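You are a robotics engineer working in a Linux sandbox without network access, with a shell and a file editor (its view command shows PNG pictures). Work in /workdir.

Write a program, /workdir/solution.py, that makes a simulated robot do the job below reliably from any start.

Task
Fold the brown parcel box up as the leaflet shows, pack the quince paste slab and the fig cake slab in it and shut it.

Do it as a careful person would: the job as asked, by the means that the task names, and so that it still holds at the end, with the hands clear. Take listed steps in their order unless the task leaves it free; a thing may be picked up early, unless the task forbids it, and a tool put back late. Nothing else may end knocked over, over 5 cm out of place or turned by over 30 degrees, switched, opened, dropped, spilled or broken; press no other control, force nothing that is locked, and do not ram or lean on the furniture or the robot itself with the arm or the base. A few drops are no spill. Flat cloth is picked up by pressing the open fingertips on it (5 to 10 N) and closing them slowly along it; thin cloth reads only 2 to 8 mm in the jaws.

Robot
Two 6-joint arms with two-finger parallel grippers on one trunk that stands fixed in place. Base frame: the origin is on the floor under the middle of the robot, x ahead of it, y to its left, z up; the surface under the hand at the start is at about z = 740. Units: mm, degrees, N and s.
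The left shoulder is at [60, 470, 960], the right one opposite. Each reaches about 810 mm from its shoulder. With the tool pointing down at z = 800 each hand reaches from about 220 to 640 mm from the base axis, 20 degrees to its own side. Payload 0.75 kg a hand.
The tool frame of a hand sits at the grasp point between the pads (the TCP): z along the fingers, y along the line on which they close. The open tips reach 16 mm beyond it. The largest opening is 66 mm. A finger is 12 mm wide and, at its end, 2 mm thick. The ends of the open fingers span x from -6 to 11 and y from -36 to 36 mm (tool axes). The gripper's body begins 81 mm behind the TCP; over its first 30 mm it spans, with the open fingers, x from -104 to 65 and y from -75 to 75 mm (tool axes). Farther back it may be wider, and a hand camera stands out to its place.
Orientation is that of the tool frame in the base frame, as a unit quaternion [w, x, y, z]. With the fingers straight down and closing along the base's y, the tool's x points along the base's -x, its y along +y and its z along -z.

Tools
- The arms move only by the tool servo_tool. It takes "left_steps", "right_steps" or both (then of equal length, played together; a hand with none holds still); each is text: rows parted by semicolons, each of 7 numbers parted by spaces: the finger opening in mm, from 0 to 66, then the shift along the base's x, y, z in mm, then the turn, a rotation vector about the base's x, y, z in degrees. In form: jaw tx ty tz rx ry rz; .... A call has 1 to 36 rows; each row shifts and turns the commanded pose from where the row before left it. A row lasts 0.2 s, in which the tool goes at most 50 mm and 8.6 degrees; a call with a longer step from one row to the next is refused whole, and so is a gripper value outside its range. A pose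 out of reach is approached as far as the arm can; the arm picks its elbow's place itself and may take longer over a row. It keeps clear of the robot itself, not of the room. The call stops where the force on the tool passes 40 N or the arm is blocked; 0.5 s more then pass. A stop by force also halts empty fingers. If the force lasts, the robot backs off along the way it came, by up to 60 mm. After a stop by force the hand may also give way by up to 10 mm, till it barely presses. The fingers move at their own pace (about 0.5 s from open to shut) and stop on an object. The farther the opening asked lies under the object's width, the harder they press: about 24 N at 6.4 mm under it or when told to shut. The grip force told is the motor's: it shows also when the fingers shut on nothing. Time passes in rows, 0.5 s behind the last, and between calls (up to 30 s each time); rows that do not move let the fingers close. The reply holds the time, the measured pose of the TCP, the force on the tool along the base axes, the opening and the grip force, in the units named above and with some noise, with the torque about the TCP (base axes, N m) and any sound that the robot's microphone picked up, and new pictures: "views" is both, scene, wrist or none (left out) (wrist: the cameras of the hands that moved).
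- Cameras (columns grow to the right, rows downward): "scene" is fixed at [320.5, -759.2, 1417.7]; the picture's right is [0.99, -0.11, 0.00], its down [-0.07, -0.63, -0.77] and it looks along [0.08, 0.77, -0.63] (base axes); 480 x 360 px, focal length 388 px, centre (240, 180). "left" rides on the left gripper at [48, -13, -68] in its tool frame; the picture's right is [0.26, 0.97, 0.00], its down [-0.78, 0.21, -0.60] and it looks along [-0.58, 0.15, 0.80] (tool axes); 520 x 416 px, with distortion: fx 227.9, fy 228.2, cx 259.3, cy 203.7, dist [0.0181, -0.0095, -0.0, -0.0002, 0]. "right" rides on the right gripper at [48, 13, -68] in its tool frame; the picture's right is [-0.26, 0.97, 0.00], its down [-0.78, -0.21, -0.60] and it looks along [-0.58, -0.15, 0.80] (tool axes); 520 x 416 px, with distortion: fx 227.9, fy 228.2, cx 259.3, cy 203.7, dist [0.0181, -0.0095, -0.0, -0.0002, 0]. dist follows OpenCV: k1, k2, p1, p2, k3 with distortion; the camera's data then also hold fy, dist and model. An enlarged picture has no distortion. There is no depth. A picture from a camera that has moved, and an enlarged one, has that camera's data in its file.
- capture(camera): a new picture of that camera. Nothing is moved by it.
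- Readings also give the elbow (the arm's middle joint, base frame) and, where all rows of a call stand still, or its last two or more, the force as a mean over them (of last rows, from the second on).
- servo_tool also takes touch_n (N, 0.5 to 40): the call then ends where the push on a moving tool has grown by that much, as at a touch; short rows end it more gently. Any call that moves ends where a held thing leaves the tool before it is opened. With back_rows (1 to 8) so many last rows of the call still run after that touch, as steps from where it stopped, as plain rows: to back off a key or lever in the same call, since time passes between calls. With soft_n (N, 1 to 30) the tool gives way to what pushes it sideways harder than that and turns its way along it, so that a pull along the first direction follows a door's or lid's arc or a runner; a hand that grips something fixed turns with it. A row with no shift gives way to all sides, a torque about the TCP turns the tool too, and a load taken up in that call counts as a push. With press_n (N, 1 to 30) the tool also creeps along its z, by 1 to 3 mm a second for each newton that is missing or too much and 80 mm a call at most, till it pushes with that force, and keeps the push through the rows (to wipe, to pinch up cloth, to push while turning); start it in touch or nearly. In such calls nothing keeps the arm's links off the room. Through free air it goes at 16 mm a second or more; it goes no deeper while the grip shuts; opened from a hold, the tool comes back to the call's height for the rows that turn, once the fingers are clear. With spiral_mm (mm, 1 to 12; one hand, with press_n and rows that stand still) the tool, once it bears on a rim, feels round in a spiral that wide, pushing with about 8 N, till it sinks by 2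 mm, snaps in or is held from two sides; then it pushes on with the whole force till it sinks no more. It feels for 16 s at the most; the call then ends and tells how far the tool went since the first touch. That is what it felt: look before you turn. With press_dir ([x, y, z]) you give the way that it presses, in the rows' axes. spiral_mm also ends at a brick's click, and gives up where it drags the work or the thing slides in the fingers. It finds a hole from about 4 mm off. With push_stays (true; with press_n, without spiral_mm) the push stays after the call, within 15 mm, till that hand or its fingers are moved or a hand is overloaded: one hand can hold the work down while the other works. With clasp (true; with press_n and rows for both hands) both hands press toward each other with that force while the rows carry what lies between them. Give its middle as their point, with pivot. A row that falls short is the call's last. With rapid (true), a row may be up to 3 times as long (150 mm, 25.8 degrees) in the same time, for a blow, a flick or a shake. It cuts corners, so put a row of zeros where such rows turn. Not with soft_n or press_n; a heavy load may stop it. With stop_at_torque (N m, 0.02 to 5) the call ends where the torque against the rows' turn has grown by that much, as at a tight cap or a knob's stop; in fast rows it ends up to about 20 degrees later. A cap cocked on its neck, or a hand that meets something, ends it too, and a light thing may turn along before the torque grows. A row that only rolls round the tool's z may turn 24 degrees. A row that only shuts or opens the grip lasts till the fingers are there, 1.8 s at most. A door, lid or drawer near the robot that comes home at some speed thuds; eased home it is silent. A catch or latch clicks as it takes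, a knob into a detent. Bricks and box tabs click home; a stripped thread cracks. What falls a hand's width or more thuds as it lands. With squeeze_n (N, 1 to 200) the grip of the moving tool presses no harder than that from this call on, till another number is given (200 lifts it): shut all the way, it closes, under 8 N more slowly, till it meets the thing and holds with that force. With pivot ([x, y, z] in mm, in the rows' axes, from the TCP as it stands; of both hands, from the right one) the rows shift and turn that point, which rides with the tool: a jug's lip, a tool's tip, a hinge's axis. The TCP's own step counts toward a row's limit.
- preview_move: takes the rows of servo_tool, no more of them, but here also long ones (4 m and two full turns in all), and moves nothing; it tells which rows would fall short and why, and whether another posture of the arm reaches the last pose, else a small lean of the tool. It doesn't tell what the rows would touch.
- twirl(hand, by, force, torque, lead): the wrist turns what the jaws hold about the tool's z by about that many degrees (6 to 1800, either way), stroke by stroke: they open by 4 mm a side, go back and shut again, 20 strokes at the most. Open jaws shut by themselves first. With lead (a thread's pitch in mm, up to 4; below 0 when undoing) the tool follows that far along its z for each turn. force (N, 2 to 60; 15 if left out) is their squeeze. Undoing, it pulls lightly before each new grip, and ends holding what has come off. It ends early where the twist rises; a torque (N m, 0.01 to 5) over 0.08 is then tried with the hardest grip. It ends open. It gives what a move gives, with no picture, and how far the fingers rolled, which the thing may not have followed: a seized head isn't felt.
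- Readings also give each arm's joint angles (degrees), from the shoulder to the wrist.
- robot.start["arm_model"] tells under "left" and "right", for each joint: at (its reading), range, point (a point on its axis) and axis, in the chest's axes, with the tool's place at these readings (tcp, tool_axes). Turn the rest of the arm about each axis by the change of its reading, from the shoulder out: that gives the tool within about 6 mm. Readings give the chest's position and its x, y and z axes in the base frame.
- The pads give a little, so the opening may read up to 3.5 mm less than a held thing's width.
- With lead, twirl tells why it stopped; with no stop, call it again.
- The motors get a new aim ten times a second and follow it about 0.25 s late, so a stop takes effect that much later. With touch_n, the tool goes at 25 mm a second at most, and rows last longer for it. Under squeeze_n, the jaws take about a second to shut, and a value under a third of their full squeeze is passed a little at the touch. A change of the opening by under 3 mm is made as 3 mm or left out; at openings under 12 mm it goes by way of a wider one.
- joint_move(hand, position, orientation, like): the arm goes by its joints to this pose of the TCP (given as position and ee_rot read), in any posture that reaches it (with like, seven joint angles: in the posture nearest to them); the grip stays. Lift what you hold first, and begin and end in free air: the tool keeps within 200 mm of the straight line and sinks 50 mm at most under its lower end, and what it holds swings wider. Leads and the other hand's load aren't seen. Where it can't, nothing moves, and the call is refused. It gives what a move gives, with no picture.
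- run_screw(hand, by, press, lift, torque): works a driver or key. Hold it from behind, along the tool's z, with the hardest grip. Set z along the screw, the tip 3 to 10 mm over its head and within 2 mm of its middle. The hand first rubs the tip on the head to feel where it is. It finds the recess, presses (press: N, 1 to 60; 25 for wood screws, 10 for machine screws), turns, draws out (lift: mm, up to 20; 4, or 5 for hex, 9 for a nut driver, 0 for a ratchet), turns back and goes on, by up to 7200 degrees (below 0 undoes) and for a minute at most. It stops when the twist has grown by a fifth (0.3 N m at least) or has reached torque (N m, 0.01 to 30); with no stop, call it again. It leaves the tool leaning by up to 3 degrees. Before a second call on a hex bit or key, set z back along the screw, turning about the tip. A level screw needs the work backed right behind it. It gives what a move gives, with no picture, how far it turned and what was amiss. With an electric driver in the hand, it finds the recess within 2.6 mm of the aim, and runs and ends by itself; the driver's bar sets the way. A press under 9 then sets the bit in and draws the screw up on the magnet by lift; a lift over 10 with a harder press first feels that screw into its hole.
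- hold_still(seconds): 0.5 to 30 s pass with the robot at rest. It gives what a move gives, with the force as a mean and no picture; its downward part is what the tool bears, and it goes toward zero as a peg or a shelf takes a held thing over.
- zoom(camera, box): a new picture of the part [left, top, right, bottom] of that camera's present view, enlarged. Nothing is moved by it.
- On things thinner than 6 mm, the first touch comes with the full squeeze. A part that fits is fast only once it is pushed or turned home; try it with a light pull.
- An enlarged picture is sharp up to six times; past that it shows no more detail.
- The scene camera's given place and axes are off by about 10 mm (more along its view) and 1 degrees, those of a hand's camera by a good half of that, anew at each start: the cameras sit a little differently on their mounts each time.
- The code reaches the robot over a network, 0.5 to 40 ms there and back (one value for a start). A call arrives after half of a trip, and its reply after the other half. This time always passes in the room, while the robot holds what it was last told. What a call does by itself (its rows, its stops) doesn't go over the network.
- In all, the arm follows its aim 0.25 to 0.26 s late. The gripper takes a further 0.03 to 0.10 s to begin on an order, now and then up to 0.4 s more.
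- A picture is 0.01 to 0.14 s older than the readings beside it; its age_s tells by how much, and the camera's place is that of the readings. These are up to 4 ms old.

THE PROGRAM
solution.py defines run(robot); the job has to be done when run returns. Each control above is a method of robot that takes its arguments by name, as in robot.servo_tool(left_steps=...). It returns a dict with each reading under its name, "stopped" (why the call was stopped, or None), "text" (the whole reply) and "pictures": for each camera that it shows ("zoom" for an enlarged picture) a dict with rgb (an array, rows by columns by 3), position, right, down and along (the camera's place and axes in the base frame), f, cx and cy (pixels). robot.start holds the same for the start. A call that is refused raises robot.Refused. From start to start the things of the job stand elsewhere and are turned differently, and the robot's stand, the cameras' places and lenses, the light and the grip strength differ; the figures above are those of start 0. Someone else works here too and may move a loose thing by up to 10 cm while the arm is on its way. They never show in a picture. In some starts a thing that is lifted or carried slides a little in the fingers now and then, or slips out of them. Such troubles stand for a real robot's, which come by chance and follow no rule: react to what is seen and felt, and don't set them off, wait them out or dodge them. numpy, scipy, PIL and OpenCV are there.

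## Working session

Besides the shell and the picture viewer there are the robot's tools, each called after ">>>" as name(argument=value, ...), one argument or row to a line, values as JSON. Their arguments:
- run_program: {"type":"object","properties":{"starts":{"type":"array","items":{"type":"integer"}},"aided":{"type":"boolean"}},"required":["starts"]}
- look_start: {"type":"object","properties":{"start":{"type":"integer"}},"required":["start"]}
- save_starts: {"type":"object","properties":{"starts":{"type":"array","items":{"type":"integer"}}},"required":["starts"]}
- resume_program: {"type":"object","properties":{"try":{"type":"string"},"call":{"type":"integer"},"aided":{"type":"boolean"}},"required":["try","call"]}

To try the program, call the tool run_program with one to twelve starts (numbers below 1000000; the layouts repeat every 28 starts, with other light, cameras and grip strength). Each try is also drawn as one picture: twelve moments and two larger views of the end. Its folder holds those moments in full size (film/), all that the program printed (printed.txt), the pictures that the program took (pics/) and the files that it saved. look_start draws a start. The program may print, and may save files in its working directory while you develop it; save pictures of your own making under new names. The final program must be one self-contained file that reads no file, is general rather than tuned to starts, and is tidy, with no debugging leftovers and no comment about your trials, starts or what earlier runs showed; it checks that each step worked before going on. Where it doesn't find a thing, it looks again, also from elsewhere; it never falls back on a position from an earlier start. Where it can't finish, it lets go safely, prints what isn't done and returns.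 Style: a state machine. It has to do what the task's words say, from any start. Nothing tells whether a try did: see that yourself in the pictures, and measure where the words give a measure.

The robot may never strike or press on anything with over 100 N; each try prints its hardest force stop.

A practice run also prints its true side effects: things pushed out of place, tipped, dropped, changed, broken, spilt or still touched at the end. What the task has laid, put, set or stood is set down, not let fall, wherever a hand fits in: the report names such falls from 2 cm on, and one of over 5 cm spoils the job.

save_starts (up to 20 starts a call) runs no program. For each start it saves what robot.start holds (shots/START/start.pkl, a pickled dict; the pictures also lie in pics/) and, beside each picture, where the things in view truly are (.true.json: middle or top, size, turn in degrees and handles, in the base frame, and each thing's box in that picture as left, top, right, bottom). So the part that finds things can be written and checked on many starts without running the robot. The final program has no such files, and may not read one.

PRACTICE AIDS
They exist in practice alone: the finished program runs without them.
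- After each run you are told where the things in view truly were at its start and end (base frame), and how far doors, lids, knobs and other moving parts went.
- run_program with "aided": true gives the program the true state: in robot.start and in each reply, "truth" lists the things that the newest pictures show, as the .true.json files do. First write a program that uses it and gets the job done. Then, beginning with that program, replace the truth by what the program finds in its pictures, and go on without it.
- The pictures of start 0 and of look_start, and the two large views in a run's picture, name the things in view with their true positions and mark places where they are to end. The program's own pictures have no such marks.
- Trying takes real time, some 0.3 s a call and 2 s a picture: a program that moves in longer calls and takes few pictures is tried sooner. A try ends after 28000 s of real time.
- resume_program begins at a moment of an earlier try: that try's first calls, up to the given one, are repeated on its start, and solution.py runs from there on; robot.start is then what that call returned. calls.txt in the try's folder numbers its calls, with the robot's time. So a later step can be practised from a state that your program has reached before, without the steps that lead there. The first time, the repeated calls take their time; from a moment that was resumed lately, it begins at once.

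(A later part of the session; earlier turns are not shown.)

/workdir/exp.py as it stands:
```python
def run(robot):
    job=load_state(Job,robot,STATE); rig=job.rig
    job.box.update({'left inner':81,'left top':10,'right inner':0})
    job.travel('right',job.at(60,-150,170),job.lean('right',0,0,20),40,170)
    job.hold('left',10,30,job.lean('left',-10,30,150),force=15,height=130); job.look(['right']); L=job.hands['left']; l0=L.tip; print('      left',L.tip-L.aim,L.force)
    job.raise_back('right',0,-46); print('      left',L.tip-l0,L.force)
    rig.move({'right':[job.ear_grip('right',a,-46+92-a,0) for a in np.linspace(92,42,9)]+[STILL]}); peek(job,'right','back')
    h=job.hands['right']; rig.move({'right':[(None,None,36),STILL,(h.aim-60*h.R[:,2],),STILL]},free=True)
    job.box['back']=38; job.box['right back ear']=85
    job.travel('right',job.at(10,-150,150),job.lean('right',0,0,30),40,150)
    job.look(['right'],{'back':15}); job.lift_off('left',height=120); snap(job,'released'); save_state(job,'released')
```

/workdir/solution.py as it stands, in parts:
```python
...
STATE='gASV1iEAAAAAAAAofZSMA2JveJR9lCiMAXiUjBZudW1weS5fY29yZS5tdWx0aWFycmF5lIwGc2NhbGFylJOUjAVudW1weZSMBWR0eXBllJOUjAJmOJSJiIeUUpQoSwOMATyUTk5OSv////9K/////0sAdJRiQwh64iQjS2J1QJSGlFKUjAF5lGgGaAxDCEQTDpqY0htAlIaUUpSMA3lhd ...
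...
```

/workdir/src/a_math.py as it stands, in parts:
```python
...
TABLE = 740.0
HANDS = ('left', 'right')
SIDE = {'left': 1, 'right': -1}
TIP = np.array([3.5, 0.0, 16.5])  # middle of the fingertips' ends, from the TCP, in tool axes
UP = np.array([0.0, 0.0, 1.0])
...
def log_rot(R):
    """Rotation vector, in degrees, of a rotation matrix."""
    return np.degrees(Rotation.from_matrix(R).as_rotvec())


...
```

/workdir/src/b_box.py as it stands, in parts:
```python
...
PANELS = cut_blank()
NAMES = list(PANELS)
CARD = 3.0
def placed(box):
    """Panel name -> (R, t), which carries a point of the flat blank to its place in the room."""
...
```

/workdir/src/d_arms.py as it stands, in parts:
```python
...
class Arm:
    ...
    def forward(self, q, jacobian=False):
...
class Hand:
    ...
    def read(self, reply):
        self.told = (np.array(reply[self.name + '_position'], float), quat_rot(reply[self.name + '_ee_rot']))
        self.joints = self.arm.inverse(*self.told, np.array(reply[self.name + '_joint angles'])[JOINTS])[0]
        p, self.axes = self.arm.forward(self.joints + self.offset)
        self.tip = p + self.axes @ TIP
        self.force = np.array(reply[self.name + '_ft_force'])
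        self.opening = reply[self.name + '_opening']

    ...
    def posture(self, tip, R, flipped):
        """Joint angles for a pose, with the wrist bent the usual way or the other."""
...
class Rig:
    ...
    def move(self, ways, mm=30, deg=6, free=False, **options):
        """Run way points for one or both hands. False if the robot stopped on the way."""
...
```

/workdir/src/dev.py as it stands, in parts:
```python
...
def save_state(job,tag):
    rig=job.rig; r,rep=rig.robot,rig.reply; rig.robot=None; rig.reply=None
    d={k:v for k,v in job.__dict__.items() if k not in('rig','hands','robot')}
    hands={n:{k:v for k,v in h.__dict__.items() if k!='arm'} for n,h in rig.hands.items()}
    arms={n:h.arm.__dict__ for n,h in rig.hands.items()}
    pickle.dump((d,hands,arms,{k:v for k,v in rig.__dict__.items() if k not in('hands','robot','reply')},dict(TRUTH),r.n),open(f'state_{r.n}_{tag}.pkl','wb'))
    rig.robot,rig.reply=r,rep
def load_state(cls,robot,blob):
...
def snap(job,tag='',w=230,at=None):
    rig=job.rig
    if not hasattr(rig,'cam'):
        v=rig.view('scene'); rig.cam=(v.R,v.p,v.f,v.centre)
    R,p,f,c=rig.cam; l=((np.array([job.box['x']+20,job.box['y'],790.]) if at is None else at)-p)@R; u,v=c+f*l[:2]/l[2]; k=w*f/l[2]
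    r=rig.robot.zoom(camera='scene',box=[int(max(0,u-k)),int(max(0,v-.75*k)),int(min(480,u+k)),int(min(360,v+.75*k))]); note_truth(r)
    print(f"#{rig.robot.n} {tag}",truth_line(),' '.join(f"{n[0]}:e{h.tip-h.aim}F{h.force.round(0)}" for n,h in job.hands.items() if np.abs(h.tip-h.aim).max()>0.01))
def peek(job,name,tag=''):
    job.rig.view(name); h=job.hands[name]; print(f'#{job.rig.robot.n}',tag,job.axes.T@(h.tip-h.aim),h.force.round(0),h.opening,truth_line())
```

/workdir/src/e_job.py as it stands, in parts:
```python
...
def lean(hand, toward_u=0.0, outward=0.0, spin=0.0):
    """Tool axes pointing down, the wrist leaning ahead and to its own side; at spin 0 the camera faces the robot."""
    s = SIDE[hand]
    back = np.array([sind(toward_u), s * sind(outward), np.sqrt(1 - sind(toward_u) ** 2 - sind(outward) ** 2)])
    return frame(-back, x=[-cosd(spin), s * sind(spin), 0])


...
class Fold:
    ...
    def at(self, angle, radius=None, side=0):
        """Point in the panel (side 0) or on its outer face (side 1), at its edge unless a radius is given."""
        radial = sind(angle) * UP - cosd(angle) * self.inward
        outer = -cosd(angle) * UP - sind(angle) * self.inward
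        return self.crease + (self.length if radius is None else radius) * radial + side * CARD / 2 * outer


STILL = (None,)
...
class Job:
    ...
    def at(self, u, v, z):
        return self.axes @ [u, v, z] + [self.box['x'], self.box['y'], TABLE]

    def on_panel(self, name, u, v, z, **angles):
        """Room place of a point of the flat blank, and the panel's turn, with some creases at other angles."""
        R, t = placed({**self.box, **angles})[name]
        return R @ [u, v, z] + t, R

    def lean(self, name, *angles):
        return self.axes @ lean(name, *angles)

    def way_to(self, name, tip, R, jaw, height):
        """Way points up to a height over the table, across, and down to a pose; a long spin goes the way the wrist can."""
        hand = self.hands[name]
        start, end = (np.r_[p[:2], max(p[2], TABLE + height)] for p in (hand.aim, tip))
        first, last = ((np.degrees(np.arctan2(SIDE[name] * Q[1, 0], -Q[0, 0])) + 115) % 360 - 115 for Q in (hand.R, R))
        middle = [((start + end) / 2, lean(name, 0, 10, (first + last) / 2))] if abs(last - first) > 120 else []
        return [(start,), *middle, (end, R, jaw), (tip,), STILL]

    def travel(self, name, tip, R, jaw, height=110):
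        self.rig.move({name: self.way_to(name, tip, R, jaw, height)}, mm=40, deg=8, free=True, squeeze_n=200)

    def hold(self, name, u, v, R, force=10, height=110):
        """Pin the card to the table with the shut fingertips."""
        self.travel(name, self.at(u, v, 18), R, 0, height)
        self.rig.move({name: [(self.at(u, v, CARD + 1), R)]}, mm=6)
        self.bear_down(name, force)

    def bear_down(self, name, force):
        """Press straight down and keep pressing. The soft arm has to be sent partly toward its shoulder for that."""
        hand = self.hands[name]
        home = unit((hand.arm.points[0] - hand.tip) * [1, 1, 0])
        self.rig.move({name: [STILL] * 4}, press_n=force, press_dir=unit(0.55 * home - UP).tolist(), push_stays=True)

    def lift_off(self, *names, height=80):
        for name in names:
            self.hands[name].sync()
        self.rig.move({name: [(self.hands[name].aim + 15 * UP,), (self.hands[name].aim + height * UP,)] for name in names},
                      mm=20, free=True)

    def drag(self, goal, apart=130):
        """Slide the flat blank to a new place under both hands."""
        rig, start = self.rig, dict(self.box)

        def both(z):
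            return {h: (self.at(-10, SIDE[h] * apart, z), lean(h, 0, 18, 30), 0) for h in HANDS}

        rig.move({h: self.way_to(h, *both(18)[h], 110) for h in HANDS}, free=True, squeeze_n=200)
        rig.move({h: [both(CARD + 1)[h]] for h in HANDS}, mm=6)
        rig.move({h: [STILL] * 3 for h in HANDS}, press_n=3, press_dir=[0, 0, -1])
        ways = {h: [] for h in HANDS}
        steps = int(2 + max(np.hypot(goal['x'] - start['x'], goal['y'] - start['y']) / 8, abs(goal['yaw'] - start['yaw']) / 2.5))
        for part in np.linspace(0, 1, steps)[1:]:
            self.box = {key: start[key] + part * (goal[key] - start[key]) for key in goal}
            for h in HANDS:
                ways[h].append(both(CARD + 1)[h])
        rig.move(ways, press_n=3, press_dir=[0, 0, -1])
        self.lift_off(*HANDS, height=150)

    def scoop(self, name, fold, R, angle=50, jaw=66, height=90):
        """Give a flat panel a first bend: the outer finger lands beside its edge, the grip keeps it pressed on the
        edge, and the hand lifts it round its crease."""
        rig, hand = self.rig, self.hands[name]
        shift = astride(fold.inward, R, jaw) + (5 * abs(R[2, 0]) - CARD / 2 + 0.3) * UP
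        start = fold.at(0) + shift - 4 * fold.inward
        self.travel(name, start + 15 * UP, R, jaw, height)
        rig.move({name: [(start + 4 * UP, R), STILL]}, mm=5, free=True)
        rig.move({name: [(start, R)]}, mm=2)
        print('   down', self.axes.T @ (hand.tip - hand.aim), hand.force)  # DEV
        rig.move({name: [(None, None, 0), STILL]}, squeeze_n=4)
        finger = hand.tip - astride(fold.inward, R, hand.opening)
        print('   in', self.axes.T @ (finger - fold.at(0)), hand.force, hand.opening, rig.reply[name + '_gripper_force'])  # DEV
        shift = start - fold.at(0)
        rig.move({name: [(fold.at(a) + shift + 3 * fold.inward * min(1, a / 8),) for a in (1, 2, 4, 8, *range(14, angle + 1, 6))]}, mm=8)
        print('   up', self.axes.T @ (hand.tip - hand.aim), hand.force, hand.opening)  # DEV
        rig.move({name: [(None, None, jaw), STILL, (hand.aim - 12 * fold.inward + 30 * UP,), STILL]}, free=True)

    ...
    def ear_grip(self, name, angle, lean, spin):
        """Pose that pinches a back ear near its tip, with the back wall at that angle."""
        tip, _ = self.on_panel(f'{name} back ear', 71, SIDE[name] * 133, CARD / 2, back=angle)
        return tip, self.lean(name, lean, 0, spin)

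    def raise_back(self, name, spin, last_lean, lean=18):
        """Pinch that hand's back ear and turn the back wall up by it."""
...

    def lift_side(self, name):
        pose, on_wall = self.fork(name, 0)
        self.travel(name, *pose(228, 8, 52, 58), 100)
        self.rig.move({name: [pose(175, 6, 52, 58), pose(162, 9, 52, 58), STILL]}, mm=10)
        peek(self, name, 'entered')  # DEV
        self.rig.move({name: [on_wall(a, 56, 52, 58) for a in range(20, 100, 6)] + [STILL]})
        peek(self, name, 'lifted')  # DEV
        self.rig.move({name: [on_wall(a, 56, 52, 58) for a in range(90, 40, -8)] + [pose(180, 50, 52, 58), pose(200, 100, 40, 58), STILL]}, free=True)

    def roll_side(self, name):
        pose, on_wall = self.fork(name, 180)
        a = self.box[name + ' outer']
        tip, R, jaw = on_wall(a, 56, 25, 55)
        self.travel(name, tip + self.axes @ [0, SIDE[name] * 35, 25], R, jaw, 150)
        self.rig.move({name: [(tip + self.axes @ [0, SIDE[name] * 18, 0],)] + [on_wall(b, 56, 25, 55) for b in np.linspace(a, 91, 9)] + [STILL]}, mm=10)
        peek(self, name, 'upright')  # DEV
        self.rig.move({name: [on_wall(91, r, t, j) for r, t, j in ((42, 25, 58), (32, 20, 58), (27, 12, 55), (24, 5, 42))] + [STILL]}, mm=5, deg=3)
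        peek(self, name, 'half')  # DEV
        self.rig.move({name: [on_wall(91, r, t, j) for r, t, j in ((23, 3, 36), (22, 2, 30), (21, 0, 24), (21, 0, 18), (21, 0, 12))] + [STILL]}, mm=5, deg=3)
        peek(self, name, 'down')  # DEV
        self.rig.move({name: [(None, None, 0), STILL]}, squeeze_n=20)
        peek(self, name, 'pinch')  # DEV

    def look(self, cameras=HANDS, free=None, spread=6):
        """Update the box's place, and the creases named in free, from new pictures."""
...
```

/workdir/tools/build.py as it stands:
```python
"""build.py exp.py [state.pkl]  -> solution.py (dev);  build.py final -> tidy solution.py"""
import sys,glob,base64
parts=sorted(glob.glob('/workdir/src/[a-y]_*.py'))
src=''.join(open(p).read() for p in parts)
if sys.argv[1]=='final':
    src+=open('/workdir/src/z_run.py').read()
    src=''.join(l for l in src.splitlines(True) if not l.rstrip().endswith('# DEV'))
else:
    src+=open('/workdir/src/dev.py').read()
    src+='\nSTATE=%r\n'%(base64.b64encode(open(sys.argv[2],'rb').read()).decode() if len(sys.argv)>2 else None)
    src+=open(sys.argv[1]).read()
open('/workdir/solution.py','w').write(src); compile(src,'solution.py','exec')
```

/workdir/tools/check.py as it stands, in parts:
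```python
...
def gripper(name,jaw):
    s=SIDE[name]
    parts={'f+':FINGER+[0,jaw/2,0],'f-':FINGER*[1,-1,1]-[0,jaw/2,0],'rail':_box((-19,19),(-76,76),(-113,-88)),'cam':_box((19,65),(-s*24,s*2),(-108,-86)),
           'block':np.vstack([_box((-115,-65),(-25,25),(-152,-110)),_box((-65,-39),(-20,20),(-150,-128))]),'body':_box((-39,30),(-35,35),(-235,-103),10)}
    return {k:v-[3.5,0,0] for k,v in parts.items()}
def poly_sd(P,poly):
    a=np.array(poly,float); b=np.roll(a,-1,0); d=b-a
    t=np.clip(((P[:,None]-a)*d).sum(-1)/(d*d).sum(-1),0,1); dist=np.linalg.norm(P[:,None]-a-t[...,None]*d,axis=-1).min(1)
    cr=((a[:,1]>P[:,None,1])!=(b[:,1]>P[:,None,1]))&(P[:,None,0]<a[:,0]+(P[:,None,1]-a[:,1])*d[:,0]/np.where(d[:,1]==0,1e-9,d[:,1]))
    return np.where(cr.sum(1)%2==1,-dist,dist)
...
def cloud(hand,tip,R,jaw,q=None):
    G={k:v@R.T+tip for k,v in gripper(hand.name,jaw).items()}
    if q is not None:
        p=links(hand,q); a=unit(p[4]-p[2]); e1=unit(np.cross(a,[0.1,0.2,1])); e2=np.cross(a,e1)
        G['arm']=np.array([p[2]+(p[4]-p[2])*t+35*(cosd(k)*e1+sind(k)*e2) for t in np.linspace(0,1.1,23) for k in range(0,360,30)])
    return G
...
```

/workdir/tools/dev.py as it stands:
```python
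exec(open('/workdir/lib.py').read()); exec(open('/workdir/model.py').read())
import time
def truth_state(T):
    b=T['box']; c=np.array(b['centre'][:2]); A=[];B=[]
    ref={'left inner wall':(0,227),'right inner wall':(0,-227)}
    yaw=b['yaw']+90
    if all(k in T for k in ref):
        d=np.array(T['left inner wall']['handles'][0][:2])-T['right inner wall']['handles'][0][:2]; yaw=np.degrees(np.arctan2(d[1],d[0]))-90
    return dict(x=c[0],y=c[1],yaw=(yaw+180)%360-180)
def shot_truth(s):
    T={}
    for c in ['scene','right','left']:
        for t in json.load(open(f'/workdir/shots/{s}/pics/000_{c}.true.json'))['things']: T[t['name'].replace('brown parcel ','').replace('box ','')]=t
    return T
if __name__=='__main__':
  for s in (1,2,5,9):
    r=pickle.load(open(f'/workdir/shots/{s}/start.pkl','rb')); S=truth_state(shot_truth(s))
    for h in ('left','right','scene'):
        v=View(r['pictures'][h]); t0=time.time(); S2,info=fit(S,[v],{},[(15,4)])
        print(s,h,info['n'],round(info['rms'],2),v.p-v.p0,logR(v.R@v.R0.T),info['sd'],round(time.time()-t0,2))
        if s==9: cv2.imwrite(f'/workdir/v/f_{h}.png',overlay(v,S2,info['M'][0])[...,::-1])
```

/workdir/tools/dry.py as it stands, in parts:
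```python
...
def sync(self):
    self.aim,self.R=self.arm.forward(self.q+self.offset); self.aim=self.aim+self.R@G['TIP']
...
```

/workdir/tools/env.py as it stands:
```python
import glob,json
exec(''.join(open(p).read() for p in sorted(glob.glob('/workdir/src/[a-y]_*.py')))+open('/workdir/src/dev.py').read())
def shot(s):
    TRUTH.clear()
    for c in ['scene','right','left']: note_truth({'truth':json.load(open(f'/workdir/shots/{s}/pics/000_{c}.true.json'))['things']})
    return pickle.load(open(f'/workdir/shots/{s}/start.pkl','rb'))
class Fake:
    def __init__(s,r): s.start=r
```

```bash
cd /workdir && cat >> tools/check.py <<'E'
from scipy.spatial import cKDTree
def box_cloud(box,skip=(),step=5):
    places=placed(box); out=[]
    for n in NAMES:
        if n in skip: continue
        poly=np.array(PANELS[n][3],float); lo,hi=poly.min(0),poly.max(0)
        g=np.stack(np.meshgrid(*[np.linspace(a,b,int((b-a)/step)+2) for a,b in zip(lo,hi)]),-1).reshape(-1,2)
        g=g[poly_sd(g,poly)<0.1]; R,t=places[n]; out.append(np.c_[g,np.full(len(g),1.5)]@R.T+t)
    P=np.vstack(out); return P[P[:,2]>TABLE+5]
def hand_cloud(hand,tip,R,jaw):
    return np.vstack(list(cloud(hand,tip,R,jaw,hand.posture(tip,R,False)).values()))
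def platform_gap(P):
    d=np.c_[P[:,0]-180,P[:,2]-833,773-P[:,2]]; return (np.linalg.norm(np.maximum(d,0),axis=1)+np.minimum(d.max(1),0)).min()
def best_holder(job,name,obstacles,us,vs,tus=(-20,-10,0,10),tilts=(0,10,20,30,40,50),spins=(-100,-90,-60,-30,0,30,60,90,120,150,180),top=6):
    """obstacles: points in the room. Prints the best pose for each v."""
    tree=cKDTree(np.vstack(obstacles)); h=job.hands[name]; G=np.vstack([p[::2] for p in gripper(name,0).values()])
    for v in vs:
        out=[]
        for u in us:
            for tu in tus:
                for t in tilts:
                    for sp in spins:
                        P=G@job.lean(name,tu,t,sp).T+job.at(u,v,3)
                        out.append((min(tree.query(P,distance_upper_bound=40)[0].min(),platform_gap(P),40),u,tu,t,sp))
        out.sort(key=lambda r:-r[0]); n=0
        for c,u,tu,t,sp in out[:150]:
            tip,R=job.at(u,v,3),job.lean(name,tu,t,sp); q=h.posture(tip,R,False); p,Q=h.arm.forward(q)
            if np.linalg.norm(p+Q@TIP-tip)<0.5 and np.linalg.norm(log_rot(Q@R.T))<0.5 and q[4]>20 and abs(q[5])<165:
                print(f'v={v} clear {c:.0f} u={u} lean({tu},{t},{sp})',q.round(0)); n+=1
                if n>=top: break
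E
cat > /tmp/c.py <<'E'
exec(open('/workdir/tools/check.py').read())
job=Job(Fake(shot(0))); h=job.hands['right']
for X,front,lo,spin,poses in ((315,0,0,0,((0,18),(20,-6),(40,-30),(60,-46),(92,-46))),(372,90,0,180,((38,18),(60,-8),(92,-30))),(372,90,60,180,((38,18),(60,-8),(92,-30)))):
  job.box={'x':X,'y':0,'yaw':0,'front':front,**{f'{s} back ear':88 for s in HANDS},'left front ear':86*front/90,**{f'{s} inner':90 for s in HANDS},'left outer':lo}
  obs=[]
  for a,l in poses:
    job.box['back']=a; obs+=[hand_cloud(h,*job.ear_grip('right',a,l,spin),3),box_cloud(job.box)]
  print(X,lo); best_holder(job,'left',obs,(-30,-10,10),(0,25,50),top=2)
E
time python3 /tmp/c.py
```

```text
315 0
v=0 clear 13 u=-10 lean(-20,50,90) [ 61.  42. 117. 173.  36. 143.]
v=0 clear 11 u=-30 lean(0,30,120) [  59.   38.  101.   47.   21. -107.]
v=25 clear 13 u=-30 lean(0,40,120) [  54.   36.  113.   97.   22. -164.]
v=25 clear 10 u=10 lean(-20,40,120) [ 59.  38. 116. 173.  21. 117.]
v=50 clear 20 u=-10 lean(-20,10,-60) [ 66.  35. 104. -33.  26. 153.]
v=50 clear 20 u=-30 lean(0,20,150) [  57.   34.  105.   25.   26. -115.]
372 0
v=0 clear 3 u=10 lean(0,10,-90) [ 53.  52.  67.   7.  54. 139.]
v=0 clear 3 u=-10 lean(-10,20,60) [56. 43. 86.  6. 28. -8.]
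v=25 clear 5 u=-10 lean(0,20,150) [  51.   43.   87.   21.   36. -116.]
v=25 clear 4 u=-10 lean(-10,20,180) [  55.   40.   94.    8.   24. -130.]
v=50 clear 9 u=10 lean(-20,10,180) [  57.   40.   94.  -24.   28. -101.]
v=50 clear 9 u=-10 lean(0,10,150) [  52.   43.   84.    9.   45. -104.]
372 60
v=0 clear 3 u=10 lean(0,10,-90) [ 53.  52.  67.   7.  54. 139.]
v=0 clear 2 u=-10 lean(-10,10,-90) [ 58.  46.  79.  -5.  41. 151.]
v=25 clear 3 u=-10 lean(-10,10,-100) [ 57.  43.  86.  -5.  38. 159.]
v=25 clear 3 u=-10 lean(-10,0,-90) [ 59.  48.  75. -11.  53. 155.]
v=50 clear 4 u=-10 lean(-10,0,-90) [ 58.  44.  82. -11.  49. 155.]
v=50 clear 3 u=-10 lean(-10,0,-100) [ 58.  44.  82. -11.  49. 165.]
real	0m52.902s
user	0m52.152s
sys	0m0.045s
```

```bash
cd /workdir && python3 - <<'E'
s=open('exp.py').read()
s=s.replace("job.hold('left',10,30,job.lean('left',-10,30,150),force=15","job.hold('left',-28,45,job.lean('left',0,20,145),force=15")
s+="""    job.drag({'x':372,'y':-10,'yaw':0},80); job.look(HANDS,{'back':10}); save_state(job,'dragged')
    job.travel('left',job.at(-20,200,130),job.lean('left',0,25,0),58,130)
    job.raise_back('right',180,-30)
    job.bear_down('right',22); peek(job,'right','held'); job.look(['left'],{'back':5},spread=12)
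    snap(job,'held'); save_state(job,'held')
"""
open('exp.py','w').write(s)
E
python3 tools/build.py exp.py runs/032_start0/state_83_prefolded.pkl; python3 tools/dry.py | grep -v '^ \.'
```

```text
(no output)
```

>>> resume_program(
  try="032_start0",
  call=83,
  aided=true,
)

```text
start 0: the program ran to its end; ended at 211 s after 41 calls; force stops 0; side effects: sweet box right side is still touched; picture: runs/039_start0/film.png
truly, at the start (base frame, mm): brown parcel box middle [331.0, 38.0, 741.0], turned -89.0 degrees; quince paste slab middle [463.0, 295.0, 750.0], turned -106.0 degrees; brown parcel box inside top [335.0, 38.0, 743.0], turned -89.0 degrees; fig cake slab middle [377.0, -335.0, 750.0], turned -114.0 degrees; brown parcel box left back ear middle [416.0, 160.0, 741.0], turned to 0.0 degrees (shut 90.0, open 0.0); brown parcel box right wall top middle [334.0, -129.0, 741.0], turned to 0.0 degrees (shut 90.0, open 0.0); brown parcel box right inner wall middle [335.0, -164.0, 741.0], turned to 0.0 degrees (shut 90.0, open 0.0); brown parcel box left wall top middle [327.0, 205.0, 741.0], turned to 0.0 degrees (shut 90.0, open 0.0); brown parcel box left inner wall middle [326.0, 240.0, 741.0], turned to 0.0 degrees (shut 90.0, open 0.0); brown parcel box right outer wall middle [334.0, -93.0, 741.0], turned to -0.0 degrees (shut 90.0, open 0.0); brown parcel box left outer wall middle [328.0, 169.0, 741.0], turned to -0.0 degrees (shut 90.0, open 0.0); brown parcel box right front ear middle [246.0, -84.0, 741.0], turned to -0.0 degrees (shut 90.0, open 0.0); brown parcel box left lid wing middle [505.0, 153.0, 741.0], turned to 0.0 degrees (shut 90.0, open 0.0); brown parcel box right back ear middle [421.0, -80.0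, 741.0], turned to 0.0 degrees (shut 90.0, open 0.0); brown parcel box left front ear middle [241.0, 156.0, 741.0], turned to -0.0 degrees (shut 90.0, open 0.0); brown parcel box back wall middle [420.0, 40.0, 741.0], turned to -0.0 degrees (shut 90.0, open 0.0)
truly, at the end (base frame, mm): brown parcel box middle [361.0, 6.0, 742.0], turned -90.0 degrees; quince paste slab middle [463.0, 295.0, 750.0], turned -106.0 degrees; brown parcel box inside top [365.0, 6.0, 743.0], turned -90.0 degrees; fig cake slab middle [377.0, -335.0, 750.0], turned -114.0 degrees; brown parcel box right outer wall middle [361.0, -125.0, 741.0], turned to -0.0 degrees (shut 90.0, open 0.0); brown parcel box right wall top middle [361.0, -161.0, 741.0], turned to 0.0 degrees (shut 90.0, open 0.0); brown parcel box right back ear middle [434.0, -92.0, 778.0], turned to 84.2 degrees (shut 90.0, open 0.0); brown parcel box right inner wall middle [361.0, -196.0, 742.0], turned to 0.0 degrees (shut 90.0, open 0.0); brown parcel box right front ear middle [273.0, -114.0, 742.0], turned to 0.0 degrees (shut 90.0, open 0.0); brown parcel box left inner wall middle [361.0, 177.0, 774.0], turned to 81.2 degrees (shut 90.0, open 0.0); brown parcel box back wall middle [447.0, 6.0, 756.0], turned to 26.1 degrees (shut 90.0, open 0.0); brown parcel box front wall middle [272.0, 6.0, 742.0], turned to 0.0 degrees (shut 90.0, open 0.0); brown parcel box left wall top middle [361.0, 173.0, 742.0], turned to 6.7 degrees (shut 90.0, open 0.0); brown parcel box right lid wing middle [525.0, -105.0, 794.0], turned to 0.0 degrees (shut 90.0, open 0.0); brown parcel box left outer wall middle [361.0, 137.0, 742.0], turned to 0.0 degrees (shut 90.0, open 0.0); brown parcel box left back ear middle [434.0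, 103.0, 778.0], turned to 85.3 degrees (shut 90.0, open 0.0)
truly, parts that move: brown parcel box left back ear turns from 90 (shut) to 0 (open) degrees: 0 at the start, 0 to 85.3 on the way, 85.3 at the end; brown parcel box right wall top turns from 90 (shut) to 0 (open) degrees: 0 at the start, -0.2 to 0 on the way, 0 at the end; brown parcel box right inner wall turns from 90 (shut) to 0 (open) degrees: 0 at the start, -0.1 to 0 on the way, 0 at the end; brown parcel box left wall top turns from 90 (shut) to 0 (open) degrees: 0 at the start, 0 to 9.5 on the way, 6.7 at the end; brown parcel box left inner wall turns from 90 (shut) to 0 (open) degrees: 0 at the start, 0 to 87.2 on the way, 81.2 at the end; brown parcel box right outer wall turns from 90 (shut) to 0 (open) degrees: -0 at the start, -0 to 0.1 on the way, -0 at the end; brown parcel box left outer wall turns from 90 (shut) to 0 (open) degrees: -0 at the start, -0 to 0.1 on the way, 0 at the end; brown parcel box right front ear turns from 90 (shut) to 0 (open) degrees: -0 at the start, -0 to -0 on the way, 0 at the end
   look 129 x=341.3~1.2 y=7.5~1.3 yaw=0.2~0.3 T[338,8,741 y1 t0] lbe=85 li=81 lt=10 rbe=84
      left [1.7 0.1 0.4] [ 0.4  1.7 18.5]
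#92 pinched [-3.4  0.9 -1.5] [ 9.  7. 11.] 2.0 T[338,7,741 y0 t0] lbe=85 li=81 lt=10 rbe=89
#94 half [-0.7 -1.7  2.4] [ 0. -1.  4.] 2.0 T[338,7,741 y0 t0] back=49 lbe=85 li=81 lt=10 rbe=90
#96 raised [ 5.6  1.  15.6] [-3. -6. 16.] 2.7 T[338,7,741 y0 t0] back=75 lbe=85 li=81 lt=10 rbe=93
      left [ 0.3 -0.4 -0. ] [ 0.4  1.2 20.3]
#98 back [ 2.2 -3.6 -1.5] [-4. -8. -2.] 2.1 T[336,6,741 y-1 t0] back=26 lbe=85 li=81 lt=10 rbe=89
   look 101 x=337.9~1.6 y=4.8~1.4 yaw=-1.0~0.3 back=25.9~0.8 T[336,6,741 y-1 t0] back=26 lbe=85 li=81 lt=10 rbe=84
#104 released T[334,9,742 y-1 t0] back=26 lbe=85 li=81 lt=10 rbe=84 r:e[ 0.  -0.   0.1]F[ 6.  8. -0.]
   look 115 x=365.4~0.9 y=-4.2~1.2 yaw=-0.8~0.2 back=-0.8~2.5 T[363,-2,742 y0 t0] back=26 lbe=85 li=82 lt=7 rbe=84
#116 pinched [-0.1 -0.7 -0.1] [7. 5. 2.] 0.0 T[362,-1,742 y0 t0] back=26 lbe=85 li=81 lt=7 rbe=84
#118 half [ 1.1 -1.9 -2.3] [ 4.  5. -2.] 0.0 T[361,6,742 y0 t0] back=26 li=81 lt=7 rbe=87
#120 raised [ 1.7 -1.6  3. ] [0. 2. 2.] 0.0 T[361,6,742 y0 t0] back=26 lbe=85 li=81 lt=7 rbe=84
#122 held [ 1.2 -2.5  0.4] [-2. -2. 24.] 0.0 T[361,6,742 y0 t0] back=26 lbe=85 li=81 lt=7 rbe=84
   look 17 x=363.9~1.6 y=5.0~1.1 yaw=-0.4~0.3 back=92.0~5.0 T[361,6,742 y0 t0] back=26 lbe=85 li=81 lt=7 rbe=84
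#124 held T[361,6,742 y0 t0] back=26 lbe=85 li=81 lt=7 rbe=84 l:e[0.1 0.1 0.1]F[ 5. -3. -2.] r:e[ 1.1 -2.5  0.4]F[-2. -2. 24.]
```

```bash
cd /workdir
python3 - <<'E'
p='src/e_job.py'; s=open(p).read()
a=s.index('    def drag('); b=s.index('    def scoop(self')
s=s[:a]+'''    def drag(self, goal):
        """Slide the blank to a new place under both hands."""
        rig, start = self.rig, dict(self.box)
        press = {'press_n': 3, 'press_dir': [0, 0, -1]}

        def both(z):
            return {h: (self.at(-10, SIDE[h] * 122, z), lean(h, 0, 3, 15), 0) for h in HANDS}

        rig.move({h: self.way_to(h, *both(18)[h], 110) for h in HANDS}, free=True, squeeze_n=200)
        rig.move({h: [both(CARD + 1)[h]] for h in HANDS}, mm=6)
        rig.move({h: [STILL] * 3 for h in HANDS}, **press)
        landed = {h: hand.tip - hand.aim for h, hand in self.hands.items()}
        ways = {h: [] for h in HANDS}
        steps = int(2 + max(np.hypot(goal['x'] - start['x'], goal['y'] - start['y']) / 8, abs(goal['yaw'] - start['yaw']) / 2.5))
        for part in np.linspace(0, 1, steps)[1:]:
            self.box = {**start, **{key: start[key] + part * (goal[key] - start[key]) for key in goal}}
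            for h in HANDS:
                ways[h].append(both(CARD + 1)[h])
        rig.move(ways, **press)
        print('   lag', *[hand.tip - hand.aim - landed[h] for h, hand in self.hands.items()])  # DEV
        rig.move({h: [(hand.aim - (hand.tip - hand.aim - landed[h]) * [1, 1, 0],), STILL] for h, hand in self.hands.items()}, **press)
        self.lift_off(*HANDS, height=140)

'''+s[b:]
open(p,'w').write(s)
s=open('exp.py').read()
s=s.replace("[job.ear_grip('right',a,-46+92-a,0) for a in np.linspace(92,42,9)]","[job.ear_grip('right',a,-50+80-a,0) for a in np.linspace(80,46,9)]").replace("raise_back('right',0,-46)","raise_back('right',0,-50)").replace(",80); job.look(HANDS","); job.look(HANDS")
s=s.replace("job.raise_back('right',180,-30)","job.raise_back('right',180,-36)")
open('exp.py','w').write(s)
E
python3 tools/build.py exp.py runs/032_start0/state_83_prefolded.pkl; python3 tools/dry.py | grep -v '^ \.'
```

```text
(no output)
```

>>> resume_program(
  try="032_start0",
  call=83,
  aided=true,
)

```text
start 0: the program ran to its end; ended at 210 s after 42 calls; force stops 0; side effects: sweet box right back ear is still touched; picture: runs/040_start0/film.png
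truly, at the start (base frame, mm): brown parcel box middle [331.0, 38.0, 741.0], turned -89.0 degrees; quince paste slab middle [463.0, 295.0, 750.0], turned -106.0 degrees; brown parcel box inside top [335.0, 38.0, 743.0], turned -89.0 degrees; fig cake slab middle [377.0, -335.0, 750.0], turned -114.0 degrees; brown parcel box left back ear middle [416.0, 160.0, 741.0], turned to 0.0 degrees (shut 90.0, open 0.0); brown parcel box right wall top middle [334.0, -129.0, 741.0], turned to 0.0 degrees (shut 90.0, open 0.0); brown parcel box right inner wall middle [335.0, -164.0, 741.0], turned to 0.0 degrees (shut 90.0, open 0.0); brown parcel box left wall top middle [327.0, 205.0, 741.0], turned to 0.0 degrees (shut 90.0, open 0.0); brown parcel box left inner wall middle [326.0, 240.0, 741.0], turned to 0.0 degrees (shut 90.0, open 0.0); brown parcel box right outer wall middle [334.0, -93.0, 741.0], turned to -0.0 degrees (shut 90.0, open 0.0); brown parcel box left outer wall middle [328.0, 169.0, 741.0], turned to -0.0 degrees (shut 90.0, open 0.0); brown parcel box right front ear middle [246.0, -84.0, 741.0], turned to -0.0 degrees (shut 90.0, open 0.0); brown parcel box left lid wing middle [505.0, 153.0, 741.0], turned to 0.0 degrees (shut 90.0, open 0.0); brown parcel box right back ear middle [421.0, -80.0, 741.0], turned to 0.0 degrees (shut 90.0, open 0.0); brown parcel box left front ear middle [241.0, 156.0, 741.0], turned to -0.0 degrees (shut 90.0, open 0.0); brown parcel box back wall middle [420.0, 40.0, 741.0], turned to -0.0 degrees (shut 90.0, open 0.0)
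truly, at the end (base frame, mm): brown parcel box middle [356.0, -6.0, 741.0], turned -89.0 degrees; quince paste slab middle [463.0, 295.0, 750.0], turned -106.0 degrees; brown parcel box inside top [360.0, -6.0, 743.0], turned -89.0 degrees; fig cake slab middle [377.0, -335.0, 750.0], turned -114.0 degrees; brown parcel box right back ear middle [389.0, -100.0, 772.0], turned to 90.1 degrees (shut 90.0, open 0.0); brown parcel box right outer wall middle [360.0, -137.0, 742.0], turned to 0.0 degrees (shut 90.0, open 0.0); brown parcel box right wall top middle [361.0, -173.0, 742.0], turned to 0.0 degrees (shut 90.0, open 0.0); brown parcel box right front ear middle [272.0, -128.0, 742.0], turned to 0.0 degrees (shut 90.0, open 0.0); brown parcel box back wall middle [412.0, -5.0, 774.0], turned to 92.4 degrees (shut 90.0, open 0.0); brown parcel box right inner wall middle [362.0, -208.0, 742.0], turned to 0.0 degrees (shut 90.0, open 0.0); brown parcel box right lid wing middle [411.0, -116.0, 862.0], turned to 0.0 degrees (shut 90.0, open 0.0); brown parcel box left lid wing middle [405.0, 106.0, 862.0], turned to 0.0 degrees (shut 90.0, open 0.0); brown parcel box left inner wall middle [352.0, 164.0, 775.0], turned to 80.8 degrees (shut 90.0, open 0.0); brown parcel box front wall middle [268.0, -8.0, 742.0], turned to 1.3 degrees (shut 90.0, open 0.0); brown parcel box lid middle [408.0, -5.0, 861.0], turned to -0.3 degrees (shut 90.0, open 0.0); brown parcel box left wall top middle [352.0, 161.0, 742.0], turned to 9.4 degrees (shut 90.0, open 0.0)
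truly, parts that move: brown parcel box left back ear turns from 90 (shut) to 0 (open) degrees: 0 at the start, 0 to 85.3 on the way, 85.3 at the end; brown parcel box right wall top turns from 90 (shut) to 0 (open) degrees: 0 at the start, -0.2 to 0 on the way, 0 at the end; brown parcel box right inner wall turns from 90 (shut) to 0 (open) degrees: 0 at the start, -0.1 to 0 on the way, 0 at the end; brown parcel box left wall top turns from 90 (shut) to 0 (open) degrees: 0 at the start, 0 to 9.5 on the way, 9.4 at the end; brown parcel box left inner wall turns from 90 (shut) to 0 (open) degrees: 0 at the start, 0 to 81.1 on the way, 80.8 at the end; brown parcel box right outer wall turns from 90 (shut) to 0 (open) degrees: -0 at the start, -0 to 0.2 on the way, 0 at the end; brown parcel box left outer wall turns from 90 (shut) to 0 (open) degrees: -0 at the start, -0 to 0.2 on the way, 0.1 at the end; brown parcel box right front ear turns from 90 (shut) to 0 (open) degrees: -0 at the start, -0 to -0 on the way, 0 at the end
   look 136 x=341.8~1.2 y=7.6~1.2 yaw=0.2~0.3 T[339,8,741 y1 t0] lbe=85 li=81 lt=10 rbe=84
      left [ 1.4 -0.   0.4] [-0.7  2.3 18.6]
#92 pinched [-3.2  0.4 -2.1] [-9. -6.  2.] 2.1 T[339,7,741 y0 t0] lbe=85 li=81 lt=10 rbe=88
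#94 half [-0.5 -1.6  1.8] [ 0. -0.  3.] 2.0 T[338,7,741 y0 t0] back=49 lbe=85 li=81 lt=10 rbe=90
#96 raised [ 7.8  0.8 18.6] [-2. -9. 18.] 2.5 T[338,7,741 y0 t0] back=71 lbe=85 li=81 lt=10 rbe=93
      left [-0.  -0.4 -0.2] [ 1.6  0.6 17.5]
#98 back [ 1.2 -3.5 -1.4] [-4. -7. -3.] 2.0 T[337,6,742 y-1 t0] back=36 lbe=85 li=81 lt=10 rbe=89
   look 101 x=338.9~1.6 y=4.9~1.3 yaw=-0.8~0.3 back=27.4~0.8 T[337,6,741 y-1 t0] back=28 lbe=85 li=81 lt=10 rbe=84
#104 released T[336,9,742 y-1 t0] back=27 lbe=85 li=81 lt=10 rbe=84 r:e[ 0.1 -0.1  0. ]F[ 1.  3. -3.]
   lag [-0.7 -2.   0. ] [-1.7  1.9  0.1]
   look 169 x=363.8~0.8 y=-4.2~0.8 yaw=0.0~0.2 back=25.7~0.4 T[362,-4,742 y0 t0] back=26 lbe=85 li=81 lt=10 rbe=84
#117 pinched [-2.6 -1.8 -6.4] [6. 5. 0.] 2.0 T[361,-8,742 y1 t0] back=26 lbe=85 li=81 lt=9 rbe=90
#119 half [-0.1 -3.8 -1.9] [ 4.  6. -0.] 2.0 T[361,-8,744 y1 t2] back=66 front=2 li=81 lt=9 rbe=90
#121 raised [ 4.2 -1.5 11.4] [-1. -2. 13.] 2.0 T[356,-6,741 y1 t0] back=81 li=81 lt=9 rbe=91
#123 held [ 1.4 -2.1  3.1] [ 1.  0. 17.] 2.0 T[356,-6,741 y1 t0] back=92 li=81 lt=9 rbe=90
   look 118 x=360.1~1.5 y=-6.9~0.8 yaw=1.2~0.3 back=92.6~0.4 T[356,-6,741 y1 t0] back=92 li=81 lt=9 rbe=90
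#125 held T[356,-6,741 y1 t0] back=92 li=81 lt=9 rbe=90 r:e[ 1.4 -2.1  3.1]F[ 1.  0. 17.]
```

```bash
cd /workdir && ls runs/040_start0/*.pkl; cat > exp.py <<'E'
def run(robot):
    job=load_state(Job,robot,STATE); rig=job.rig
    job.lift_side('left'); job.box['left outer']=45; job.look(['left'],{'left outer':15}); snap(job,'lifted'); save_state(job,'lifted')
    job.roll_side('left'); snap(job,'rolled'); save_state(job,'rolled')
E
python3 tools/build.py exp.py runs/040_start0/state_125_held.pkl; python3 tools/dry.py | grep -v '^ \.'
```

```text
runs/040_start0/state_104_released.pkl
runs/040_start0/state_112_dragged.pkl
runs/040_start0/state_125_held.pkl
```

>>> resume_program(
  try="040_start0",
  call=125,
  aided=true,
)

```text
start 0: the program ran to its end; ended at 237 s after 18 calls; force stops 1, the hardest at 40 N; side effects: sweet box right back ear is still touched; picture: runs/041_start0/film.png
truly, at the start (base frame, mm): brown parcel box middle [331.0, 38.0, 741.0], turned -89.0 degrees; quince paste slab middle [463.0, 295.0, 750.0], turned -106.0 degrees; brown parcel box inside top [335.0, 38.0, 743.0], turned -89.0 degrees; fig cake slab middle [377.0, -335.0, 750.0], turned -114.0 degrees; brown parcel box left back ear middle [416.0, 160.0, 741.0], turned to 0.0 degrees (shut 90.0, open 0.0); brown parcel box right wall top middle [334.0, -129.0, 741.0], turned to 0.0 degrees (shut 90.0, open 0.0); brown parcel box right inner wall middle [335.0, -164.0, 741.0], turned to 0.0 degrees (shut 90.0, open 0.0); brown parcel box left wall top middle [327.0, 205.0, 741.0], turned to 0.0 degrees (shut 90.0, open 0.0); brown parcel box left inner wall middle [326.0, 240.0, 741.0], turned to 0.0 degrees (shut 90.0, open 0.0); brown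 parcel box right outer wall middle [334.0, -93.0, 741.0], turned to -0.0 degrees (shut 90.0, open 0.0); brown parcel box left outer wall middle [328.0, 169.0, 741.0], turned to -0.0 degrees (shut 90.0, open 0.0); brown parcel box right front ear middle [246.0, -84.0, 741.0], turned to -0.0 degrees (shut 90.0, open 0.0); brown parcel box left lid wing middle [505.0, 153.0, 741.0], turned to 0.0 degrees (shut 90.0, open 0.0); brown parcel box right back ear middle [421.0, -80.0, 741.0], turned to 0.0 degrees (shut 90.0, open 0.0); brown parcel box left front ear middle [241.0, 156.0, 741.0], turned to -0.0 degrees (shut 90.0, open 0.0); brown parcel box back wall middle [420.0, 40.0, 741.0], turned to -0.0 degrees (shut 90.0, open 0.0)
truly, at the end (base frame, mm): brown parcel box middle [355.0, -18.0, 742.0], turned -85.0 degrees; quince paste slab middle [463.0, 295.0, 750.0], turned -106.0 degrees; brown parcel box inside top [359.0, -18.0, 743.0], turned -85.0 degrees; fig cake slab middle [377.0, -335.0, 750.0], turned -114.0 degrees; brown parcel box right back ear middle [394.0, -108.0, 772.0], turned to 95.1 degrees (shut 90.0, open 0.0); brown parcel box right outer wall middle [367.0, -149.0, 741.0], turned to 0.1 degrees (shut 90.0, open 0.0); brown parcel box left outer wall middle [344.0, 112.0, 746.0], turned to 6.7 degrees (shut 90.0, open 0.0); brown parcel box left back ear middle [377.0, 81.0, 772.0], turned to 85.6 degrees (shut 90.0, open 0.0); brown parcel box left inner wall middle [341.0, 146.0, 783.0], turned to 81.6 degrees (shut 90.0, open 0.0); brown parcel box left wall top middle [341.0, 147.0, 751.0], turned to 9.9 degrees (shut 90.0, open 0.0); brown parcel box right wall top middle [370.0, -185.0, 742.0], turned to 0.0 degrees (shut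 90.0, open 0.0); brown parcel box left front ear middle [257.0, 93.0, 743.0], turned to 0.2 degrees (shut 90.0, open 0.0); brown parcel box right front ear middle [279.0, -146.0, 742.0], turned to 0.0 degrees (shut 90.0, open 0.0); brown parcel box back wall middle [410.0, -14.0, 774.0], turned to 92.0 degrees (shut 90.0, open 0.0); brown parcel box right inner wall middle [373.0, -220.0, 742.0], turned to 0.0 degrees (shut 90.0, open 0.0); brown parcel box right lid wing middle [417.0, -125.0, 862.0], turned to 0.0 degrees (shut 90.0, open 0.0)
truly, parts that move: brown parcel box left back ear turns from 90 (shut) to 0 (open) degrees: 0 at the start, 0 to 86.5 on the way, 85.6 at the end; brown parcel box right wall top turns from 90 (shut) to 0 (open) degrees: 0 at the start, -0.2 to 0 on the way, 0 at the end; brown parcel box right inner wall turns from 90 (shut) to 0 (open) degrees: 0 at the start, -0.1 to 0 on the way, 0 at the end; brown parcel box left wall top turns from 90 (shut) to 0 (open) degrees: 0 at the start, 0 to 14.4 on the way, 9.9 at the end; brown parcel box left inner wall turns from 90 (shut) to 0 (open) degrees: 0 at the start, 0 to 115 on the way, 81.6 at the end; brown parcel box right outer wall turns from 90 (shut) to 0 (open) degrees: -0 at the start, -0 to 0.2 on the way, 0.1 at the end; brown parcel box left outer wall turns from 90 (shut) to 0 (open) degrees: -0 at the start, -0 to 6.7 on the way, 6.7 at the end; brown parcel box right front ear turns from 90 (shut) to 0 (open) degrees: -0 at the start, -0 to -0 on the way, 0 at the end
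#128 entered [ 1.4  6.7 -4. ] [-4. 11.  1.] 58.7 T[356,-6,741 y1 t0] back=92 lbe=85 li=115 lt=14 rbe=90
NOTE stopped in row 9 (right hand): the force on the tool passed its limit at 40 N (the readings are from after the stop); the commanded pose is now the measured one ['stopped in row 9 (right hand): the force on the tool passed its limit at 40 N (the readings are from after the stop); the commanded pose is now the me']
#130 lifted [0. 0. 0.] [ 1. -1.  2.] 57.5 T[358,-18,742 y3 t0] back=92 lbe=86 li=99 lo=5 lt=12 rbe=96
   look 41 x=360.0~1.5 y=-19.8~1.1 yaw=4.4~0.4 lo=45.7~14.8 T[356,-18,742 y5 t0] back=92 li=82 lo=4 lt=10 rbe=95
#133 lifted T[356,-18,742 y5 t0] back=92 li=82 lo=4 lt=10 rbe=95 r:e[ 0.2 -0.2  0.2]F[-1. -2.  4.]
#136 upright [-0.  -1.8 -2.6] [-4.  5.  2.] 54.6 T[355,-19,742 y5 t0] back=92 lbe=86 li=82 lo=7 lt=10 rbe=95
#138 half [-0.2 -0.5 -2. ] [-3.  6.  2.] 41.6 T[355,-18,742 y5 t0] back=92 lbe=86 li=82 lo=7 lt=10 rbe=95
#140 down [ 1.   2.2 -4.4] [ 4. -5. -3.] 11.6 T[355,-18,742 y5 t0] back=92 lbe=86 li=82 lo=7 lt=10 rbe=95
#142 pinch [ 0.2  3.  -5.5] [ 4. -4. -3.] 0.0 T[355,-18,742 y5 t0] back=92 lbe=86 li=82 lo=7 lt=10 rbe=95
#143 rolled T[355,-18,742 y5 t0] back=92 lbe=86 li=82 lo=7 lt=10 rbe=95 l:e[-0.   3.  -5.5]F[ 4. -4. -3.] r:e[ 0.3 -0.3  0.2]F[-1. -1.  2.]
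```

```bash
cd /workdir
python3 - <<'E'
p='src/e_job.py'; s=open(p).read()
a=s.index('    def lift_side('); b=s.index('    def roll_side(self')
s=s[:a]+'''    def lift_side(self, name, peak=78):
        """Pinch the standing inner wall and draw the outer wall up by it."""
        rig, s = self.rig, SIDE[name]

        def grip(a):
            tilt = -np.interp(a, [0, 30, peak], [0, 22, 32])
            crease, _ = self.on_panel(f'{name} top', -15, s * 170, CARD / 2, **{f'{name} outer': a})
            R = self.lean(name, 0, tilt, 180)
            return crease - 42 * R[:, 2], R

        tip, R = grip(0)
        self.travel(name, tip + 40 * UP, R, 36, 120)
        rig.move({name: [(tip, R), STILL]}, mm=15)
        rig.move({name: [(None, None, 0), STILL]}, squeeze_n=20)
        peek(self, name, 'pinched')  # DEV
        rig.move({name: [grip(a) for a in np.linspace(0, peak, 14)[1:]] + [STILL]})
        peek(self, name, 'lifted')  # DEV
        rest = 0.6 * (peak - 10)
        rig.move({name: [grip(a) for a in np.linspace(peak, rest, 7)[1:]] + [STILL]})
        peek(self, name, 'eased')  # DEV
        tip, R = grip(rest)
        rig.move({name: [(None, None, 30), STILL, (tip - 45 * R[:, 2],), STILL]}, free=True)
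        self.box[f'{name} outer'] = rest

'''+s[b:]
open(p,'w').write(s)
E
cat > exp.py <<'E'
def run(robot):
    job=load_state(Job,robot,STATE); rig=job.rig
    job.hands['right'].sync(); job.bear_down('right',12); peek(job,'right','hold')
    job.lift_side('left'); job.look(['left'],{'left outer':10,'left inner':10}); snap(job,'lifted'); save_state(job,'lifted')
    job.roll_side('left'); snap(job,'rolled'); save_state(job,'rolled')
E
python3 tools/build.py exp.py runs/040_start0/state_125_held.pkl; python3 tools/dry.py | grep -v '^ \.'
```

```text
(no output)
```

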